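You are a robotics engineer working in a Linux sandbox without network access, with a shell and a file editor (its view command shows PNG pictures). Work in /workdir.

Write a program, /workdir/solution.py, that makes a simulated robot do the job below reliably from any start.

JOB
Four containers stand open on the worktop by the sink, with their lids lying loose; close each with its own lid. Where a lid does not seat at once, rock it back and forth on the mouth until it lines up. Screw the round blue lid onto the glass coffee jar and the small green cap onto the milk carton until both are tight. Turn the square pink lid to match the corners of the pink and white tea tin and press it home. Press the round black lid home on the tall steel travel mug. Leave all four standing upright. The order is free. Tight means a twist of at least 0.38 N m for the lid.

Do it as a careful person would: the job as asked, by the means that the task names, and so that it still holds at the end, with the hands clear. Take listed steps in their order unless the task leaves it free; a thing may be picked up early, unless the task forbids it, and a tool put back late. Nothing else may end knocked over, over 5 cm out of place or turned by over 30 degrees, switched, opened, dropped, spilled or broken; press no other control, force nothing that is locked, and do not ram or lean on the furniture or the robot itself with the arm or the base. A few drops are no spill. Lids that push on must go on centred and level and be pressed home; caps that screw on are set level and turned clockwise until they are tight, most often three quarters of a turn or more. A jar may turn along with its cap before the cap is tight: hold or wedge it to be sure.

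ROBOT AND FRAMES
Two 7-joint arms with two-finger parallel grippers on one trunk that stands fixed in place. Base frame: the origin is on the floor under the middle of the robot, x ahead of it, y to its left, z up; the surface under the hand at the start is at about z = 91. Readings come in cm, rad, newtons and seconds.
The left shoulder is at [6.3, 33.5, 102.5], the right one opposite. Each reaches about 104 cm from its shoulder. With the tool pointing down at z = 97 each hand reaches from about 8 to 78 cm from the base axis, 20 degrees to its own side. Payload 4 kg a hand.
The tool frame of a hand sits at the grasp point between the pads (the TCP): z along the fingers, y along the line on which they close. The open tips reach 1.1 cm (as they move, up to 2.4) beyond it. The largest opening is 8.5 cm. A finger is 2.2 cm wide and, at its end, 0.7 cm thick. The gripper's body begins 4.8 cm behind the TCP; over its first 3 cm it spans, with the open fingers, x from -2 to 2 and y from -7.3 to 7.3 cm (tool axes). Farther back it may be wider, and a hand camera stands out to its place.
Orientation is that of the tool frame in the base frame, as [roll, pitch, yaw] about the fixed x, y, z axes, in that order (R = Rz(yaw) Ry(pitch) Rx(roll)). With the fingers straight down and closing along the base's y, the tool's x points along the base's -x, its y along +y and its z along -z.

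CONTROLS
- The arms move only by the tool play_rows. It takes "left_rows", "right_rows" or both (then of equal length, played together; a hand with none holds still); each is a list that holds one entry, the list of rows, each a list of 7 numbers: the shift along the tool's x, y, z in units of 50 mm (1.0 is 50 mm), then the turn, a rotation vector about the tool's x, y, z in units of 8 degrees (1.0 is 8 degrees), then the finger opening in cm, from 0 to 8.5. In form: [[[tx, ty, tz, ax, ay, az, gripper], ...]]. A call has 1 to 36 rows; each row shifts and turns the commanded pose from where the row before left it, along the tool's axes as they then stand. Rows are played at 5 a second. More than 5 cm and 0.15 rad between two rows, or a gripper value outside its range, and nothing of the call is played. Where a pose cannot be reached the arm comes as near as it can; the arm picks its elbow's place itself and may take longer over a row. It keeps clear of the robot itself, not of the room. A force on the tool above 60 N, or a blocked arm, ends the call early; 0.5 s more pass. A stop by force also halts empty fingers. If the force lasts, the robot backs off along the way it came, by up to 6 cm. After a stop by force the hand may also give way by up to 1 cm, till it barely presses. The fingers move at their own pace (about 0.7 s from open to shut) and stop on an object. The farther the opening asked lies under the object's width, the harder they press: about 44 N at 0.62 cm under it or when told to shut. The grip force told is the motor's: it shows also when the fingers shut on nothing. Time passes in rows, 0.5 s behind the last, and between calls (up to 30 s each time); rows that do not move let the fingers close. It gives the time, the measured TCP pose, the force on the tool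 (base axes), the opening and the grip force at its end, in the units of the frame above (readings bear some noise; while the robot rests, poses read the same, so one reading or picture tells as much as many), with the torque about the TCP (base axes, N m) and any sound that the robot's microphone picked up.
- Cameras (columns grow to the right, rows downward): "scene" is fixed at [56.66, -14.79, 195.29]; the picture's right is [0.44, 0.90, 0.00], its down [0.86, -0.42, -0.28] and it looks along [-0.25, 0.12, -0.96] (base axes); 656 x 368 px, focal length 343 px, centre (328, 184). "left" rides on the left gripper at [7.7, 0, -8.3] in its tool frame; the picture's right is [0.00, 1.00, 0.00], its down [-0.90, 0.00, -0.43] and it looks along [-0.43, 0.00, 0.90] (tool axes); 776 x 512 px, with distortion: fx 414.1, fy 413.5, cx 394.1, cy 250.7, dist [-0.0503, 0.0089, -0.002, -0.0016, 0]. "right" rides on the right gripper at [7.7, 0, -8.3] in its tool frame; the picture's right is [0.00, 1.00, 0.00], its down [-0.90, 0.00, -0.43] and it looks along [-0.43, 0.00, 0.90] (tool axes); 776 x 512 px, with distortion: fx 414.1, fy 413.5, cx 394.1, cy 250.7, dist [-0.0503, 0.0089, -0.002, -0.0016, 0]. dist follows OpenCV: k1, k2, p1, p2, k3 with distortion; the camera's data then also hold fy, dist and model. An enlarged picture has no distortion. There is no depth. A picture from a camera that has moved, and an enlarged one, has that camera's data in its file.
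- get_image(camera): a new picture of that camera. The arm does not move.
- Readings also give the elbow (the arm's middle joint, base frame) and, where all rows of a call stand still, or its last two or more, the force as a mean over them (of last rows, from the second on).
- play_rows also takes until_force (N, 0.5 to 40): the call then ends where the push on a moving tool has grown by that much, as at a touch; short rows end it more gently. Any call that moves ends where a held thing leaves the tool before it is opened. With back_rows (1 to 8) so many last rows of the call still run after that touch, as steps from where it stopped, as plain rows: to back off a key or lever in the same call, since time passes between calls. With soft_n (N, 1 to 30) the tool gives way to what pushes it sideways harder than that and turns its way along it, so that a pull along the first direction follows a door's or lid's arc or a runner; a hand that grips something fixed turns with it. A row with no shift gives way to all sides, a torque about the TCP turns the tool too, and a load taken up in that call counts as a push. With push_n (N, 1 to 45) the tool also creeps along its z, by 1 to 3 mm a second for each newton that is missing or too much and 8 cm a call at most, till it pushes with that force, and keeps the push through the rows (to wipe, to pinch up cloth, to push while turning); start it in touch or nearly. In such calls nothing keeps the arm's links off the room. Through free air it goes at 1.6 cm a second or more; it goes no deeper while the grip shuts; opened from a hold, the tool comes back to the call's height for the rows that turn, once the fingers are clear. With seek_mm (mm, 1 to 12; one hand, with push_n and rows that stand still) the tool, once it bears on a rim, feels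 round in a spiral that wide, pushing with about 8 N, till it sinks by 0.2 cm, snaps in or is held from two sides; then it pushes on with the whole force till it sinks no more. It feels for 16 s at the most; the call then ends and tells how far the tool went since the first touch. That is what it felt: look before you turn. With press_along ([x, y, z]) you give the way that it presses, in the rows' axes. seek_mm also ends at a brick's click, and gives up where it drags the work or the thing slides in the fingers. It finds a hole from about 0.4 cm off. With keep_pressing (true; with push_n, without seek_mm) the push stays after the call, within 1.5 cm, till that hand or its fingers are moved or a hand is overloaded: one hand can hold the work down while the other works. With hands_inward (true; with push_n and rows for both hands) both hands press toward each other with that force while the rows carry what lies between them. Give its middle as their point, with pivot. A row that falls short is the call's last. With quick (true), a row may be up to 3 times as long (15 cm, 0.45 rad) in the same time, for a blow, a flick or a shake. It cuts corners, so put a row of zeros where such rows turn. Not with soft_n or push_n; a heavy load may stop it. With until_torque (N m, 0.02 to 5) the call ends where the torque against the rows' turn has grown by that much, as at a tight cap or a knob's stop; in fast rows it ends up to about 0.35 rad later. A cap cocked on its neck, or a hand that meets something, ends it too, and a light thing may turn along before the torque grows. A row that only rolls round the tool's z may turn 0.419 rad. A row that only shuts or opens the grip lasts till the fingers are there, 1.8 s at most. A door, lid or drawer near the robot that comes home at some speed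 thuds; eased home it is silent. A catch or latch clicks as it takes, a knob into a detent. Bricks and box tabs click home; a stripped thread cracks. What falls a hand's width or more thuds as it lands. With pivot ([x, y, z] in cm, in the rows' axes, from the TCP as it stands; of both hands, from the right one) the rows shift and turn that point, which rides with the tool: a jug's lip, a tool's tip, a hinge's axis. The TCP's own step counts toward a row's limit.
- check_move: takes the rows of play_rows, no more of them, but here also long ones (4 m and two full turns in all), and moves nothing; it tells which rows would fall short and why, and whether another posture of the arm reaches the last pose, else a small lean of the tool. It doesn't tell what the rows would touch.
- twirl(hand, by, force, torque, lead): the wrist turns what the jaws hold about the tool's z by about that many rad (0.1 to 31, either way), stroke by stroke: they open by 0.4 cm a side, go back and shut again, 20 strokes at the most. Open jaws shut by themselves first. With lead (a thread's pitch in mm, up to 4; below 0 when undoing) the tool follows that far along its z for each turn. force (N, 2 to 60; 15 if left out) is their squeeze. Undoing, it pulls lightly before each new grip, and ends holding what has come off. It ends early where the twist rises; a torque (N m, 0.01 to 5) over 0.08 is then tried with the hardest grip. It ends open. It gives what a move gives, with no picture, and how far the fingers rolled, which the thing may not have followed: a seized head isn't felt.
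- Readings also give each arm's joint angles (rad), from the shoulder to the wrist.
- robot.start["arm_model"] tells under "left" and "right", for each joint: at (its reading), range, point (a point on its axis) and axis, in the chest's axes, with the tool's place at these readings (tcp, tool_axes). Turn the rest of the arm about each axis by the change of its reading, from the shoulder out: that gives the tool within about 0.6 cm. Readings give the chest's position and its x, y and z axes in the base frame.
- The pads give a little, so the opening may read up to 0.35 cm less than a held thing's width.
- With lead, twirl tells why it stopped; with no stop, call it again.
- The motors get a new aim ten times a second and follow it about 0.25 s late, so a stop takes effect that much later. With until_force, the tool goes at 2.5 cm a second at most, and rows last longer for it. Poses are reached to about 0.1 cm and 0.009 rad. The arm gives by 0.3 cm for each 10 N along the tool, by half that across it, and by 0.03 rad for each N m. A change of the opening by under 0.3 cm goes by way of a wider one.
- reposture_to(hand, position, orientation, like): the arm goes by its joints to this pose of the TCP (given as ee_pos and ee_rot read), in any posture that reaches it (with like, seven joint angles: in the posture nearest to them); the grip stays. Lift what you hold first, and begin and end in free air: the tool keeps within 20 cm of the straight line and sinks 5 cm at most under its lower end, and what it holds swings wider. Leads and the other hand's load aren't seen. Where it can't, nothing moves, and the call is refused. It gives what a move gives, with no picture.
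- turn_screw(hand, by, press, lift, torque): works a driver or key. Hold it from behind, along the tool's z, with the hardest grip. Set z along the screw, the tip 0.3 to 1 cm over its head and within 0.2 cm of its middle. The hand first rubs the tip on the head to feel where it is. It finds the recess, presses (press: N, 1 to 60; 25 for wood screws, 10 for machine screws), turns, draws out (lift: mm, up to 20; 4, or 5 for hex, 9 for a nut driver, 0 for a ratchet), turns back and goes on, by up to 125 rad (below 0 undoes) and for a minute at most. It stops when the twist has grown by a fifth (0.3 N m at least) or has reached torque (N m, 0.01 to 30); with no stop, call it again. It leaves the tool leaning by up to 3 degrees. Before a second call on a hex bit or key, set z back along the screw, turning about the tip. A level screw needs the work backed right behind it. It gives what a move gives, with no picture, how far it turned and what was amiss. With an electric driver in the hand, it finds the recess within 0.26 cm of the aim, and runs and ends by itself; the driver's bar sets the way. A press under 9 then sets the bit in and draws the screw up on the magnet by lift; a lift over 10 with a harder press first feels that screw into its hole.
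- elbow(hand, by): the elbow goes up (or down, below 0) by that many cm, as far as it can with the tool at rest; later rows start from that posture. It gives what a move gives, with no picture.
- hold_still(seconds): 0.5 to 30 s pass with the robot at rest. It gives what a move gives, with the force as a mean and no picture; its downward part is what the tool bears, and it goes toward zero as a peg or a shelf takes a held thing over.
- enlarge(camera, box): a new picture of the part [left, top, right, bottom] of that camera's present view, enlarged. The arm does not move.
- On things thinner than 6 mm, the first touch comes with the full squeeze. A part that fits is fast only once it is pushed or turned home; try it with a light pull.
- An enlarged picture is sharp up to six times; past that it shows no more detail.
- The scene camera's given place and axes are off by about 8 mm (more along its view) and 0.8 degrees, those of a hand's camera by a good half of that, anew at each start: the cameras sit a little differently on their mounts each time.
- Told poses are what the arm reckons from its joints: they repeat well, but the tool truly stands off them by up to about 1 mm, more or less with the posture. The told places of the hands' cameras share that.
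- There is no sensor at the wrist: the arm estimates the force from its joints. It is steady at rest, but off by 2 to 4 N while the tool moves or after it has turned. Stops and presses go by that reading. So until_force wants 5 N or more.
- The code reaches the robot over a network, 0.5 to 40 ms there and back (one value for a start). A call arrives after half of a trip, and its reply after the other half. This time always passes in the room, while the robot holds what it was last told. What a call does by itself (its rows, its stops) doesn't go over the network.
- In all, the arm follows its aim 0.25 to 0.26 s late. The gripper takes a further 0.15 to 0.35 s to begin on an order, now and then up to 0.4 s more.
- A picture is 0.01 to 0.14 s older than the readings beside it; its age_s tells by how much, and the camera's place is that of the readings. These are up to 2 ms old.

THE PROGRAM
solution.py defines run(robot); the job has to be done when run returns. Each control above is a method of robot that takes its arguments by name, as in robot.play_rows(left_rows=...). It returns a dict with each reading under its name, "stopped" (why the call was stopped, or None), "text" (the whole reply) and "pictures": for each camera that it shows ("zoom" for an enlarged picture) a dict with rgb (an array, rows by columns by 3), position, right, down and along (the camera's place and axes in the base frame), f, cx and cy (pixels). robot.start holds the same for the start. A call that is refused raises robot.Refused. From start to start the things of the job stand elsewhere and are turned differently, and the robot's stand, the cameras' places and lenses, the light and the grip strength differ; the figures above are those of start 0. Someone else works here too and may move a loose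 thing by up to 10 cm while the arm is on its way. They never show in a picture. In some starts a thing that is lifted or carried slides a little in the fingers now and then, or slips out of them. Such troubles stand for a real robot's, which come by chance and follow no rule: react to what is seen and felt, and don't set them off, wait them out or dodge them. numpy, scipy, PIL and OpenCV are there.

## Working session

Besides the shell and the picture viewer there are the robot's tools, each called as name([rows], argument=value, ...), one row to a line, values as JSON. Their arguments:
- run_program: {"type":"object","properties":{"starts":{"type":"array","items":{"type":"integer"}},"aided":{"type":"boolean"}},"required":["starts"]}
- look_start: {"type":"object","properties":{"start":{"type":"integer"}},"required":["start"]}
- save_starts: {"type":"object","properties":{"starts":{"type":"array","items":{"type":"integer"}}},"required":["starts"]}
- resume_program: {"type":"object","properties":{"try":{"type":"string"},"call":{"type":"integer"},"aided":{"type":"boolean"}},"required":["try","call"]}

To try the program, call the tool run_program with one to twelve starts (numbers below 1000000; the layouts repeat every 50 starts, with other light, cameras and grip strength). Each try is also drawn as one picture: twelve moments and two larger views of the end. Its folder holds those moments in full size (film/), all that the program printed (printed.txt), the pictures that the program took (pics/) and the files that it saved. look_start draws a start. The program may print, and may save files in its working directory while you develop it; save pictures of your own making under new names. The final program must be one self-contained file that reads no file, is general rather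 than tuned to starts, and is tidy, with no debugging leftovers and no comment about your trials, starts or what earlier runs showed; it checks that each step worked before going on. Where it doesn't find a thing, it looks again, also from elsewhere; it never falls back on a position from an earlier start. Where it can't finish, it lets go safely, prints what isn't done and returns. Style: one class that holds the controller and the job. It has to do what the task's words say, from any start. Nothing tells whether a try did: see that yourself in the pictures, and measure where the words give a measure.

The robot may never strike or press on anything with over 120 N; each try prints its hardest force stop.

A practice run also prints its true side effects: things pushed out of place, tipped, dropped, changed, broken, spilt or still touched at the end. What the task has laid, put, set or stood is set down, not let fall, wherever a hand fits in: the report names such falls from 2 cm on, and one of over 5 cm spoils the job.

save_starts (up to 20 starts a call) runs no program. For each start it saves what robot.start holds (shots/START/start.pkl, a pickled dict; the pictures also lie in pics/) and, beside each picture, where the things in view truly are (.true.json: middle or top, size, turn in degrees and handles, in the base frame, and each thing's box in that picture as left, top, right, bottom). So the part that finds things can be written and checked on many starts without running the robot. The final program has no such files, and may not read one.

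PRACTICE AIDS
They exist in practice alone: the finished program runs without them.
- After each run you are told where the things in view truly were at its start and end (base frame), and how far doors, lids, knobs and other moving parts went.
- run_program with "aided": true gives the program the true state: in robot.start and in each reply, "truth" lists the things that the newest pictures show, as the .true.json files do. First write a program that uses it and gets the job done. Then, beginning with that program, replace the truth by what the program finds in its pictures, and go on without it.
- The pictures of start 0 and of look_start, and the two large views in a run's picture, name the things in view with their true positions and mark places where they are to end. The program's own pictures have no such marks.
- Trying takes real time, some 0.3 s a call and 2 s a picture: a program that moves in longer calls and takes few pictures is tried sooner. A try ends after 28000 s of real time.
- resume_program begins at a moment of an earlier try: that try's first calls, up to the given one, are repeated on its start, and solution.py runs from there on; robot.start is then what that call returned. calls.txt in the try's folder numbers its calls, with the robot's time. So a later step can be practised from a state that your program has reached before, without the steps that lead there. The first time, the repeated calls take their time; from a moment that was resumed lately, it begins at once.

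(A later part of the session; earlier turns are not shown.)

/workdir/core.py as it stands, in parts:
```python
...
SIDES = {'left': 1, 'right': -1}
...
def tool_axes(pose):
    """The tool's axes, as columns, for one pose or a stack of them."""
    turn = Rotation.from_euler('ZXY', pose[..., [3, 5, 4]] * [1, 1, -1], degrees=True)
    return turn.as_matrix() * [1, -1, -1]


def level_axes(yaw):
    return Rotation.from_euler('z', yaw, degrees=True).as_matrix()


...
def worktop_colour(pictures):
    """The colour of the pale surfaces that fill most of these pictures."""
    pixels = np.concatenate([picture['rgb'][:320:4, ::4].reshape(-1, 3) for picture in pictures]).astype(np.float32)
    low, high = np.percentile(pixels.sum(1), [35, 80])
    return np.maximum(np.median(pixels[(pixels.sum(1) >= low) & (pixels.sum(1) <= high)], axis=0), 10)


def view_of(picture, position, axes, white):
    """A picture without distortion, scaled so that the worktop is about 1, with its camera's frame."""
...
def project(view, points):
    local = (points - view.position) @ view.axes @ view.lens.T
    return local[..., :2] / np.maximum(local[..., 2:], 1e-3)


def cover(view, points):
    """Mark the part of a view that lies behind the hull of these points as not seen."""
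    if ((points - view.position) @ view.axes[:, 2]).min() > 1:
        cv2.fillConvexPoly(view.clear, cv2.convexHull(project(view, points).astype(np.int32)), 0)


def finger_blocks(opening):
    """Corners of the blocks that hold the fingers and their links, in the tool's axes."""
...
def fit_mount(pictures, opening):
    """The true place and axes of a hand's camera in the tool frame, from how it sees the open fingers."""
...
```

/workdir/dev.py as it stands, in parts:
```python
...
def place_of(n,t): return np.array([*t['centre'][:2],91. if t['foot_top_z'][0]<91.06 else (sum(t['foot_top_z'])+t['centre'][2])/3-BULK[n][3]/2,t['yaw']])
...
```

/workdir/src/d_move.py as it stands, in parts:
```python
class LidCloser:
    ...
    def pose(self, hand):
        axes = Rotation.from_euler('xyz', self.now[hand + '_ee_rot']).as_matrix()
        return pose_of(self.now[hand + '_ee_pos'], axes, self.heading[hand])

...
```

```bash
cd /workdir && grep -n "carton\[" runs/014_start152/log.txt | sed 's/tighten\///; s/feel_to\/move//; s/the commanded pose is now.*//' | cut -c1-260 | tail -5; tail -25 runs/014_start152/log.txt | grep "^[0-9]" | cut -c1-260;  n=$(grep -n "^PLAN" runs/014_start151/log.txt | tail -1 | cut -d: -f1); sed -n "$((n-20)),$((n+45))p" runs/014_start151/log.txt | grep -v "shoot\|settle\|twist r" | sed 's/tighten\///; s/feel_to\/move//; s/the commanded pose is now.*//' | cut -c1-260; grep -h "put l\|put r\|put/move\|press" runs/014*/log.txt | grep "black" | cut -c1-250
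```

```text
416:378 582.0 swing r [ 52.17 -19.27 107.74 -24.92  14.78   0.02] F [1.1, 1.0, 1.4] T [-0.12, 0.12, -0.05] w 6.51  jar[51.2, -18.9, 99.2]y128t0z91.0 carton[61.0, 3.1, 101.1]y76t0z91.0 blue[51.2, -18.8, 106.4]y114t0z105.0 ['stopped in row 4 (right hand): the to
427:388 594.7 swing r [ 52.05 -19.23 107.73 -24.83  15.53  -0.09] F [0.9, 0.3, 0.8] T [-0.15, 0.04, -0.06] w 6.51  jar[51.2, -18.9, 99.2]y126t0z91.0 carton[61.4, 2.9, 101.1]y75t0z91.0 blue[51.2, -18.9, 106.3]y112t0z105.0 ['the left wrist leant on something, up
436:396 605.1 swing r [ 52.16 -19.22 107.84 -24.96  15.18   0.09] F [2.5, 1.6, 0.9] T [-0.11, 0.04, -0.35] w 6.49  jar[51.1, -18.8, 99.2]y125t0z91.0 carton[61.8, 2.8, 101.1]y74t0z91.0 blue[51.1, -18.7, 106.4]y111t0z105.0 ['the left wrist leant on something, up
438:398 608.4 fingers r [ 52.11 -19.19 107.81 -24.38  15.18   0.09] F [-0.2, 1.9, 0.6] T [-0.25, 0.06, 0.03] w 8.03  jar[51.1, -18.8, 99.1]y125t0z91.0 carton[61.9, 2.8, 101.2]y74t0z91.0 
447:406 618.5 withdraw/move r [ 51.19 -18.86 111.94 -23.31  13.58  -1.15] F [8.7, -3.3, -45.6] T [0.45, -0.95, -0.24] w 6.49  jar[50.6, -18.8, 103.3]y125t5z94.8 carton[61.9, 2.8, 101.1]y74t0z91.0 blue[50.1, -18.5, 110.5]y111t5z108.9 
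403 613.9 tighten/settle/feel_to/move r [ 52.12 -19.19 107.73 -22.61  14.61   0.31] F [-0.1, 0.5, 0.0] T [-0.09, 0.09, 0.04] w 8.03  
404 615.0 tighten/settle/feel_to/move r [ 52.2  -19.19 107.71 -22.57  14.9   -0.2 ] F [-0.3, -0.4, 0.5] T [0.02, -0.06, 0.01] w 8.03  
405 617.0 tighten/grip/fingers r [ 52.16 -19.18 107.71 -22.61  15.3    0.09] F [-0.6, -0.2, 1.0] T [0.01, -0.04, 0.0] w 6.49  blue[51.1, -18.8, 106.3]y111t0z105.0 
406 618.5 tighten/withdraw/move r [ 51.19 -18.86 111.94 -23.31  13.58  -1.15] F [8.7, -3.3, -45.6] T [0.45, -0.95, -0.24] w 6.49  jar[50.6, -18.8, 103.3]y125t5z94.8 carton[61.9, 2.8, 101.1]y74t0z91.0 blue[50.1, -18.5, 110.5]y111t5z108.9 
407 619.9 tighten/withdraw/move r [ 52.6  -18.21 112.24 -22.21   7.99  -4.35] F [3.8, 1.0, -18.5] T [-0.27, -0.05, 0.08] w 6.49  jar[51.4, -18.4, 103.7]y127t4z95.1 blue[51.4, -17.9, 110.9]y113t4z109.3 ['stops so far: 1', 'stopped in row 5 (right hand): the arm
LOAD [-0.77  0.03  2.72] [-0.71 -0.    2.75]
246 436.1 put/ l [ 54.71  -1.58 115.07 -30.01  21.89   0.03] F [-2.7, -0.2, -0.1] T [0.06, -0.22, 0.04] w 2.73  green[55.0, -1.8, 112.8]y135t0z112.3 ['head pan, tilt: [-0.124, 0.866]']
LOAD [-0.69  0.05  2.77] [-0.77  0.03  2.72]
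252 442.3 put/move l [ 54.73  -1.44 113.65 -29.95  21.77   0.03] F [-0.2, -1.9, 0.8] T [0.26, -0.3, 0.13] w 2.73  green[55.0, -1.7, 111.4]y135t0z110.8 ['head pan, tilt: [-0.124, 0.866]']
253 443.8 put l [ 54.73  -1.44 113.65 -29.94  22.    -0.08] F [-0.2, -1.7, 6.3] T [0.34, -0.17, 0.1] w 2.73  ['head pan, tilt: [-0.124, 0.866]']
LOAD [-0.71  0.09  2.73] [-0.69  0.05  2.77]
256 447.4 put/swing l [ 54.93  -1.32 113.63 -70.05  21.89  -0.08] F [-0.2, -1.5, 6.6] T [0.31, -0.09, -0.14] w 2.73  green[55.0, -1.7, 111.4]y95t0z110.8 ['head pan, tilt: [-0.124, 0.866]']
257 449.5 put/fingers l [ 54.92  -1.32 113.63 -70.06  21.89   0.03] F [1.6, -4.1, 0.6] T [0.55, 0.29, -0.19] w 4.08  ['head pan, tilt: [-0.124, 0.866]']
258 450.8 put/move l [ 54.96  -1.29 119.62 -70.04  21.83  -0.35] F [-1.5, -1.1, -1.0] T [0.04, -0.29, -0.15] w 4.08  ['head pan, tilt: [-0.124, 0.866]']
259 452.7 put/fingers l [ 54.96  -1.3  119.6  -70.04  21.83  -0.35] F [-1.0, -1.9, 0.3] T [0.28, -0.18, -0.14] w 8.52  ['head pan, tilt: [-0.124, 0.866]']
262 457.3 put/withdraw/move l [ 27.97  50.05 123.93  -0.13  10.08  -0.09] F [-0.2, -2.6, 0.0] T [0.23, -0.1, -0.13] w 8.52  ['head pan, tilt: [-0.124, 0.866]']
PLAN left [ 0.   0.  75.   7.5  0. ] 90.0 28.0 120.0 3.0280347362474433
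263 462.2 approach/move l [ 53.87   4.03 120.01 -78.01  75.     0.05] F [-0.5, -1.9, -1.9] T [-0.1, 0.06, -0.19] w 8.52  ['head pan, tilt: [-0.124, 0.866]']
264 471.3 approach/ l [ 53.8    4.15  98.47 -77.89  75.     0.01] F [2.2, -2.2, 1.2] T [0.17, -0.08, -0.25] w 8.52  ['head pan, tilt: [-0.124, 0.866]']
268 477.2 grip/fingers l [ 54.41   1.13  98.45 -77.84  75.     0.05] F [0.0, -0.8, 1.8] T [0.29, 0.14, 0.08] w 5.91  carton[55.0, -1.7, 101.2]y-78t0z91.0 ['head pan, tilt: [-0.124, 0.866]']
269 480.7 take/move r [ 55.03  -4.54 120.06  90.07  28.02   0.33] F [0.1, -0.8, 2.7] T [-0.24, -0.11, -0.11] w 8.52  ['head pan, tilt: [-0.124, 0.866]']
272 482.8 take/approach/move r [ 55.02  -4.56 120.06  89.97  28.02  -0.18] F [-0.2, -0.3, 3.4] T [-0.4, -0.13, -0.21] w 8.52  ['head pan, tilt: [-0.124, 0.866]']
273 483.9 take/approach/ r [ 54.91  -4.53 120.07  89.97  28.02  -0.18] F [1.4, 1.5, 0.3] T [-0.18, 0.19, 0.13] w 8.52  ['head pan, tilt: [-0.124, 0.866]']
276 487.1 take/fingers r [ 54.92  -4.53 120.06  89.97  28.02  -0.18] F [-0.5, 1.6, -1.0] T [-0.14, -0.03, -0.03] w 4.17  carton[55.0, -1.7, 101.1]y-78t0z91.0 ['head pan, tilt: [-0.124, 0.866]']
280 494.2 take/grip/fingers r [ 55.02  -2.21 113.66  90.05  27.9    0.08] F [-1.3, 0.6, -0.6] T [-0.01, -0.01, -0.22] w 2.67  carton[55.0, -1.7, 101.2]y-78t0z91.0 ['head pan, tilt: [-0.124, 0.866]']
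281 501.7 swing r [ 54.55  -1.44 113.52 -29.8   28.13   0.64] F [-1.3, 2.3, 5.2] T [-0.03, -0.44, -0.11] w 2.67  carton[55.0, -1.7, 101.1]y-78t0z91.0 green[55.0, -1.7, 111.2]y-25t0z110.7 ['head pan, tilt: [-0.124, 0.866]']
283 504.9 fingers r [ 54.54  -1.45 113.51 -29.78  28.02   0.79] F [1.5, 0.7, 0.4] T [0.02, 0.08, -0.12] w 4.08  ['head pan, tilt: [-0.124, 0.866]']
twist -0.03406000000000001 129.8517438576622
285 507.1 move r [ 54.57  -1.53 113.16 -29.8   27.9   -0.33] F [-1.9, 1.8, 0.1] T [-0.28, -0.23, -0.1] w 4.08  ['head pan, tilt: [-0.124, 0.866]']
286 511.2 swing r [ 55.08  -2.18 113.15  90.09  28.02  -0.18] F [-1.2, 0.6, -0.5] T [-0.04, -0.05, -0.15] w 4.08  carton[55.0, -1.7, 101.2]y-78t0z91.0 ['head pan, tilt: [-0.124, 0.866]']
290 516.2 grip/fingers r [ 55.    -2.18 113.68  89.91  28.13  -0.18] F [-1.9, -1.5, -0.9] T [0.21, -0.15, -0.19] w 2.73  ['head pan, tilt: [-0.124, 0.866]']
291 523.4 swing r [ 54.44  -1.51 113.55 -22.12  28.42  -0.43] F [-1.3, 0.9, 1.4] T [0.06, -0.16, 0.13] w 2.73  carton[54.9, -1.7, 101.2]y-79t0z91.0 green[54.9, -1.7, 111.1]y-136t0z110.5 ['head pan, tilt: [-0.124, 0.866]', 'stopped in row 34 (right hand): the t
293 526.2 fingers r [ 54.44  -1.53 113.57 -22.24  28.53  -0.43] F [-0.7, -0.4, 1.9] T [0.24, -0.03, 0.09] w 4.08  carton[55.0, -1.7, 101.2]y-79t0z91.0 green[55.0, -1.7, 111.1]y-135t0z110.5 ['head pan, tilt: [-0.124, 0.866]']
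twist 0.17335 252.0274117234731
295 528.5 move r [ 54.53  -1.53 113.65 -22.28  28.3    0.02] F [-1.9, 0.0, 0.0] T [0.16, -0.28, 0.03] w 4.08  carton[55.0, -1.7, 101.2]y-79t0z91.0 ['head pan, tilt: [-0.124, 0.866]']
296 532.4 swing r [ 55.04  -2.15 113.72  90.34  28.48   0.08] F [-2.4, -0.5, 1.3] T [0.0, -0.27, -0.34] w 4.08  ['head pan, tilt: [-0.124, 0.866]']
300 537.6 grip/fingers r [ 55.    -2.21 113.66  89.65  28.02   0.08] F [-0.7, 0.2, 2.2] T [-0.25, -0.23, -0.08] w 2.67  ['head pan, tilt: [-0.124, 0.866]']
301 538.8 swing r [ 54.84  -2.29 113.67  86.48  28.08  -0.18] F [-0.1, -2.2, 0.7] T [0.27, -0.07, 0.2] w 2.67  carton[54.9, -1.8, 101.2]y-80t0z91.0 green[54.9, -1.8, 111.1]y-137t0z110.5 ['head pan, tilt: [-0.124, 0.866]', 'stopped in row 4 (right hand): the to
303 541.6 fingers r [ 54.86  -2.28 113.68  86.39  28.19  -0.03] F [0.7, -1.5, 1.4] T [0.11, -0.05, 0.31] w 4.08  carton[54.9, -1.8, 101.1]y-80t0z91.0 green[54.9, -1.8, 111.1]y-137t0z110.6 ['head pan, tilt: [-0.124, 0.866]']
twist -0.18485999999999997 265.6047382801971
93 165.2 put/move l [ 75.11  22.85 108.42 -14.9   32.26   0.17] F [0.4, 0.1, 0.7] T [0.13, 0.15, 0.1] w 8.13  mug[75.1, 22.8, 98.7]y-33t0z91.0 black[75.1, 22.8, 107.3]y151t0z105.8 ['head pan, tilt: [-0.124, 0.866]']
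94 166.7 put l [ 75.1   22.82 108.29 -14.92  32.37   0.32] F [-0.5, 0.4, 5.9] T [0.07, 0.13, 0.04] w 8.13  mug[75.1, 22.8, 98.6]y-33t0z91.0 black[75.1, 22.8, 107.1]y151t0z105.6 ['head pan, tilt: [-0.124, 0.866]']
92 164.6 put/move l [ 51.31  22.17 108.35 -30.04  21.43  -0.19] F [-1.8, -1.5, 0.3] T [0.27, -0.14, 0.19] w 8.12  black[51.3, 22.2, 107.2]y90t0z105.7 
93 166.1 put l [ 51.34  22.13 108.27 -30.06  21.72  -0.08] F [-1.5, 0.1, 6.8] T [0.11, 0.05, 0.1] w 8.12  mug[51.3, 22.2, 98.7]y58t0z91.0 black[51.4, 22.2, 107.1]y90t0z105.6 
100 176.5 put/press l [ 51.05  22.36 111.15 -30.01  22.29   0.46] F [-4.4, 4.8, 35.5] T [-0.05, 0.37, -0.06] w 0.4  mug[51.4, 22.2, 98.7]y58t0z91.0 black[51.4, 22.1, 107.0]y90t0z105.5 ['heard: snap']
101 177.8 put/press/move l [ 51.04  22.39 112.41 -30.07  21.72   0.02] F [0.5, 2.1, 3.2] T [-0.15, 0.15, -0.07] w 0.48  mug[51.3, 22.2, 98.6]y58t0z91.0 black[51.3, 22.2, 107.0]y90t0z105.5 
90 162.3 put/move l [ 51.49  23.26 108.17 -29.78  11.69   0.09] F [-0.3, 0.2, -1.7] T [0.05, -0.15, 0.16] w 8.21  black[51.5, 23.3, 107.3]y105t0z105.7 ['head pan, tilt: [0.038, 0.892]']
91 163.8 put l [ 51.53  23.24 108.06 -29.77  11.92   0.09] F [-0.8, 0.2, 4.3] T [0.11, -0.05, 0.1] w 8.21  black[51.5, 23.3, 107.1]y105t0z105.6 ['head pan, tilt: [0.038, 0.892]']
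98 174.2 put/press l [ 51.3   23.35 111.07 -29.74  12.49   0.76] F [-3.5, 1.2, 34.7] T [0.33, 0.38, 0.02] w 0.44  black[51.5, 23.3, 107.0]y105t0z105.5 ['head pan, tilt: [0.038, 0.892]', 'heard: snap']
91 163.3 put/move l [ 61.41  16.24 108.25 -60.12  22.12  -0.03] F [-1.0, -0.2, 1.0] T [0.2, -0.07, 0.17] w 8.16  black[61.4, 16.3, 107.2]y115t0z105.7 
99 175.8 put/press l [ 61.15  16.53 111.13 -60.07  22.98   1.03] F [-6.0, 2.5, 35.6] T [0.02, -0.11, 0.16] w 0.38  black[61.4, 16.3, 107.0]y115t0z105.5 ['heard: snap']
```

View /workdir/runs/014_start152/film.png

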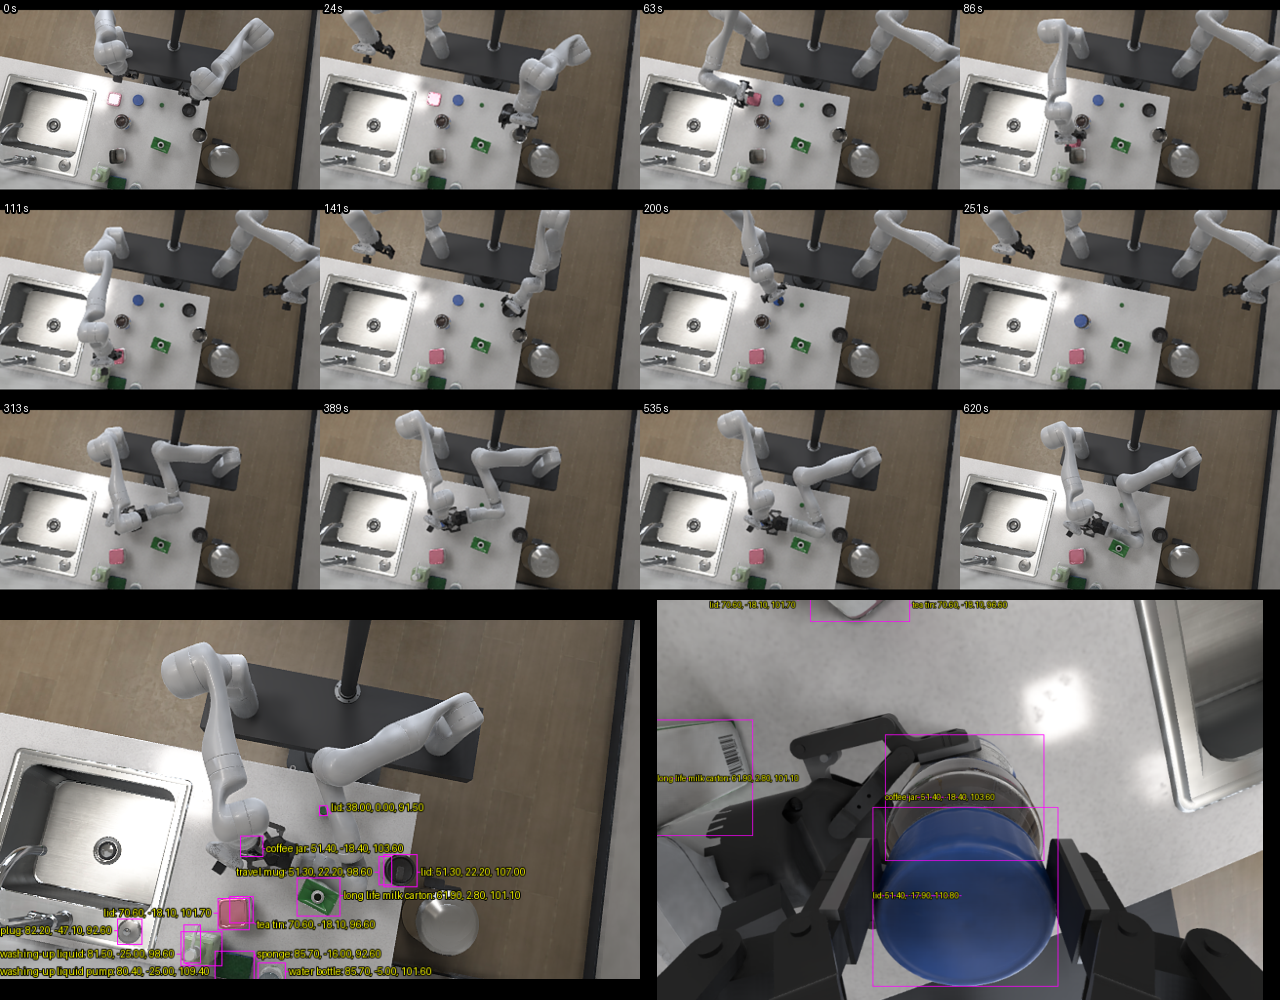

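```bash
cd /workdir
cat > tmp/sl.py <<'E'
import sys,pickle,time,glob,os
sys.path.insert(0,'/workdir')
from core import *
from dev import place_of
np.set_printoptions(precision=2,suppress=True,linewidth=200)
def load(d):
    f=open(d+'/shots.pkl','rb'); S=[]
    while 1:
        try: S.append(pickle.load(f))
        except Exception: return S
def calib(S):
    M={};W={}
    for h in SIDES:
        P=[s['shot'] for s in S if s['cam']==h][:3]
        M[h]=fit_mount([p[0] for p in P],np.mean([p[2] for p in P])); W[h]=worktop_colour([p[0] for p in P])
    return M,W
def mk(s,M,W):
    pic,p,w=s['shot']; R=tool_axes(p); m=M[s['cam']]; v=view_of(pic,p[:3]+R@m[0],R@m[1],W[s['cam']]); v.pose=p
    for b in finger_blocks(w): cover(v,p[:3]+b@R.T)
    return v
def plane(v,o,eu,ev,ur,vr,s=20,grid=1,gam=.6):
    u=np.arange(ur[0],ur[1],1/s); w=np.arange(vr[1],vr[0],-1/s)
    m=project(v,np.array(o)+u[None,:,None]*np.array(eu)+w[:,None,None]*np.array(ev)).astype(np.float32)
    im=cv2.remap(v.rgb[...,::-1].copy(),m[...,0],m[...,1],cv2.INTER_CUBIC); return (255*np.clip(im/1.3,0,1)**gam).astype(np.uint8)
def bgr(v): return np.ascontiguousarray((255*np.clip(v.rgb[...,::-1]/1.3,0,1)**.7).astype(np.uint8))
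def tile(ims,cols,name='/workdir/tmp/a.png'):
    H=max(i.shape[0] for i in ims);W=max(i.shape[1] for i in ims); rows=-(-len(ims)//cols); o=np.zeros((rows*H,cols*W,3),np.uint8)
    for k,i in enumerate(ims): o[k//cols*H:k//cols*H+i.shape[0],k%cols*W:k%cols*W+i.shape[1]]=i
    cv2.imwrite(name,o)
def small(im,f=.5): return cv2.resize(im,None,fx=f,fy=f,interpolation=cv2.INTER_AREA)
E
python - <<'E'
import sys; sys.path.insert(0,'/workdir/tmp')
from sl import *
S=load('runs/014_start151'); M,W=calib(S); print(M,[(s['n'],s['tag']) for s in S])
tile([small(bgr(mk(s,M,W)),.42) for s in S],6)
E
```

```text
{'left': (array([ 7.11,  0.12, -8.16]), array([[-0.  , -0.91, -0.43],
       [ 1.  , -0.  ,  0.  ],
       [-0.  , -0.43,  0.91]]), np.float64(0.9888888888888889)), 'right': (array([ 7.69, -0.06, -8.74]), array([[ 0.  , -0.9 , -0.43],
       [ 1.  ,  0.  ,  0.  ],
       [-0.  , -0.43,  0.9 ]]), np.float64(1.0))} [(9, ''), (12, ''), (15, ''), (19, ''), (22, ''), (25, ''), (30, 'pick/take'), (34, 'pick/take'), (46, 'put'), (49, 'put'), (56, 'put'), (66, 'put'), (70, 'pick/take'), (74, 'pick/take'), (86, 'put'), (89, 'put'), (96, 'put'), (106, 'put'), (110, 'pick/take'), (114, 'pick/take'), (125, 'put'), (128, 'put'), (135, 'put'), (141, 'put'), (151, 'tighten/take'), (155, 'tighten/take'), (229, 'pick/take'), (233, 'pick/take'), (245, 'put'), (248, 'put'), (255, 'put'), (261, 'put'), (271, 'tighten/take'), (275, 'tighten/take')]
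```

View /workdir/tmp/a.png

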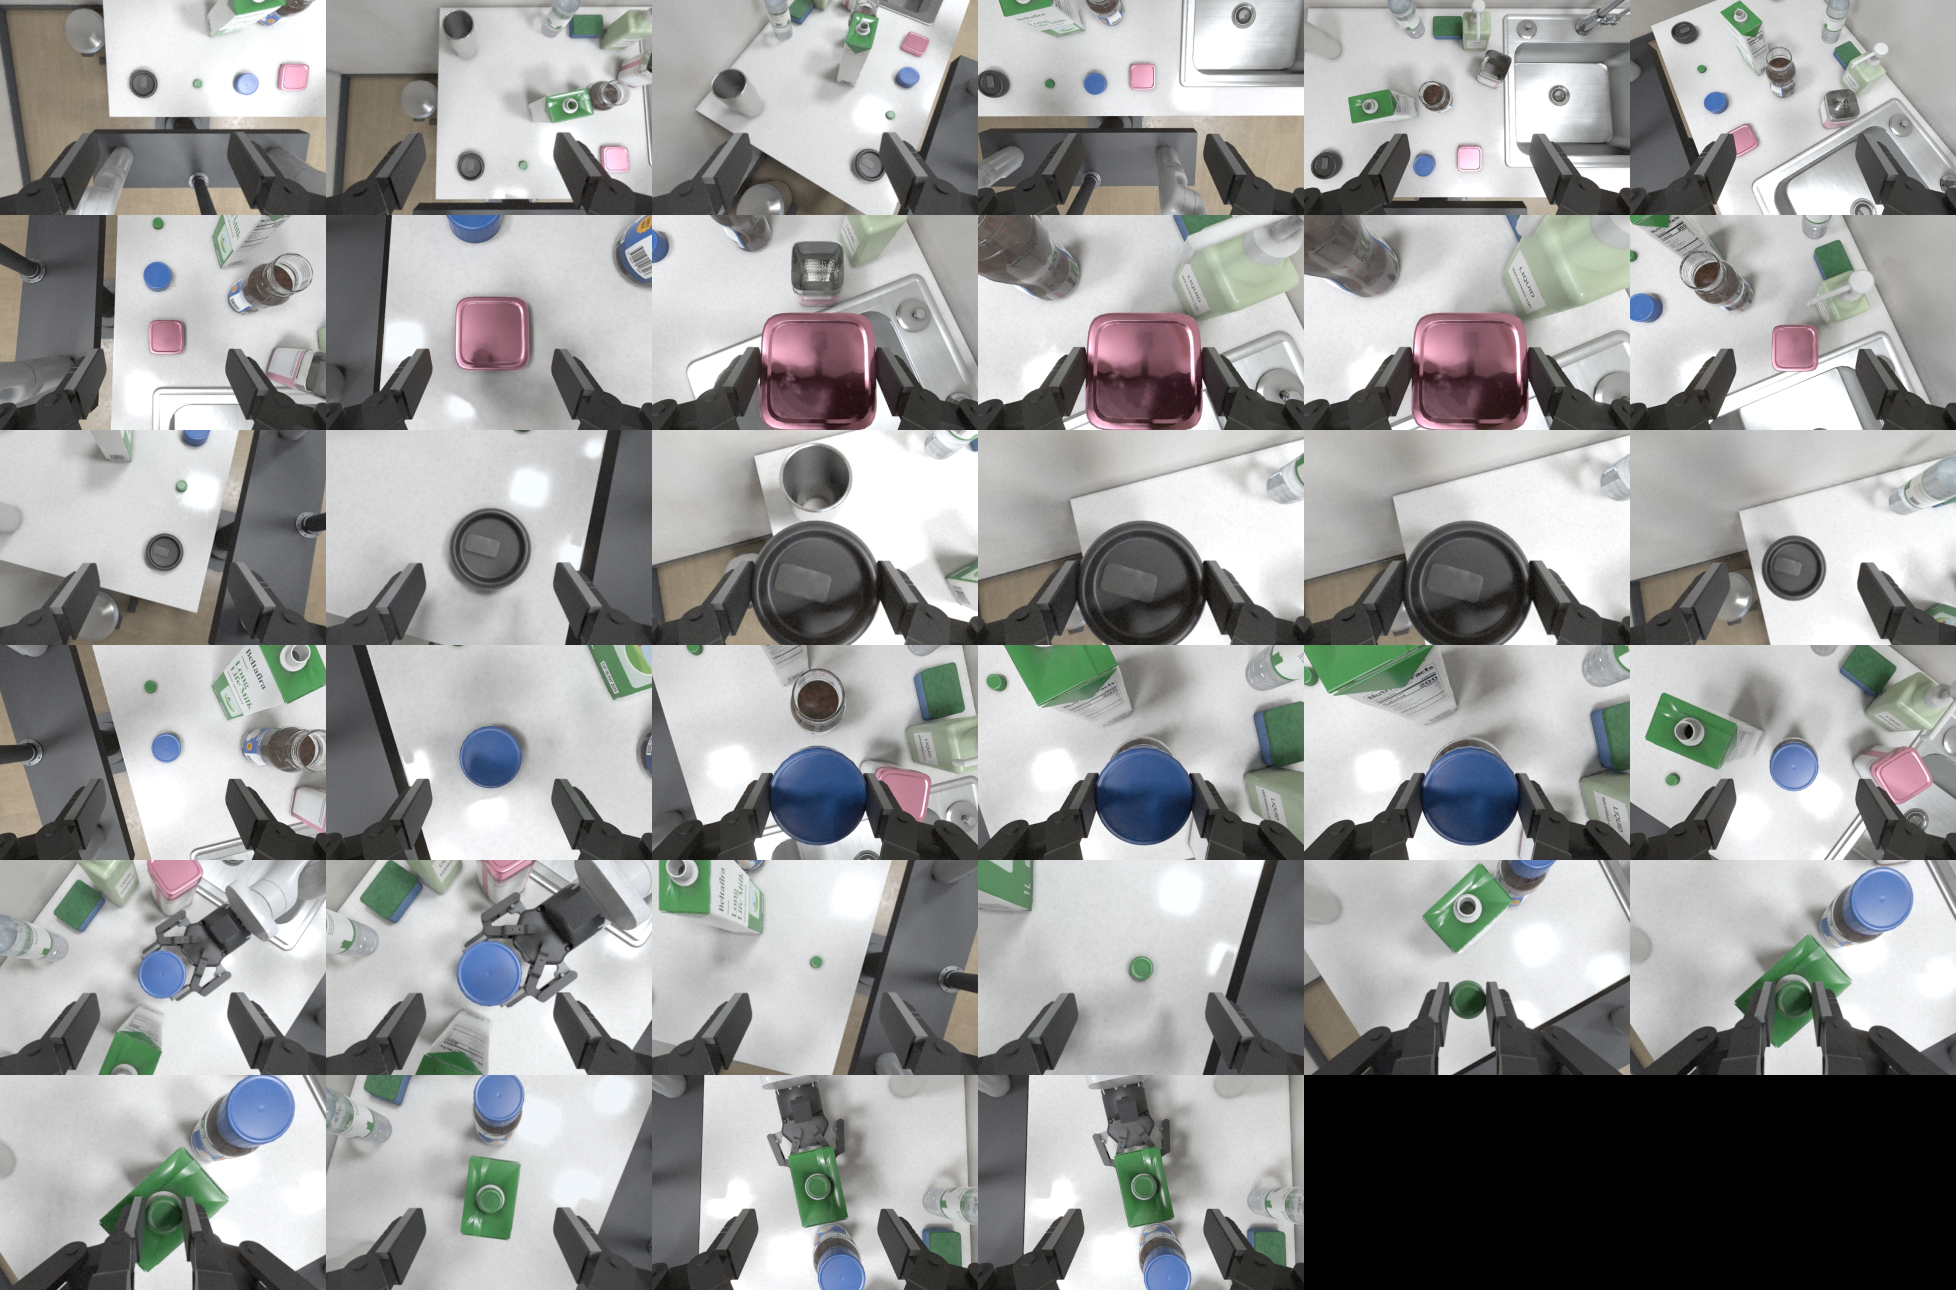

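```bash
cd /workdir && python - <<'E'
import sys; sys.path.insert(0,'/workdir/tmp')
from sl import *
ims=[]
for d in sorted(glob.glob('runs/014*')):
    S=load(d); M,W=calib(S); seen=set()
    for s in S:
        if s['tag']=='put' and s['load'] and s['load']['lid'] not in seen:
            l=s['load']['lid']; seen.add(l); c=CONTAINER_OF[l]; p=place_of(c,s['T'][c]); v=mk(s,M,W); A=level_axes(v.pose[3])
            ims.append(plane(v,p[:3]+[0,0,BULK[c][3]],-A[:,1],A[:,0],(-5,5),(-5,5),36,0,.8))
    if len(seen)==4:
        s=S[-1]; v=mk(s,M,W); A=level_axes(v.pose[3]); extra=[plane(v,p[:3]+[0,0,19.3],-A[:,1],A[:,0],(-5,5),(-5,5),36,0,.8)]
        for s in S[-5:-3]: v=mk(s,M,W); extra.append(cv2.resize(bgr(v)[240:420,300:480],None,fx=2,fy=2))
    else: ims.append(extra.pop(0))
tile(ims,4)
E
```

```text
(no output)
```

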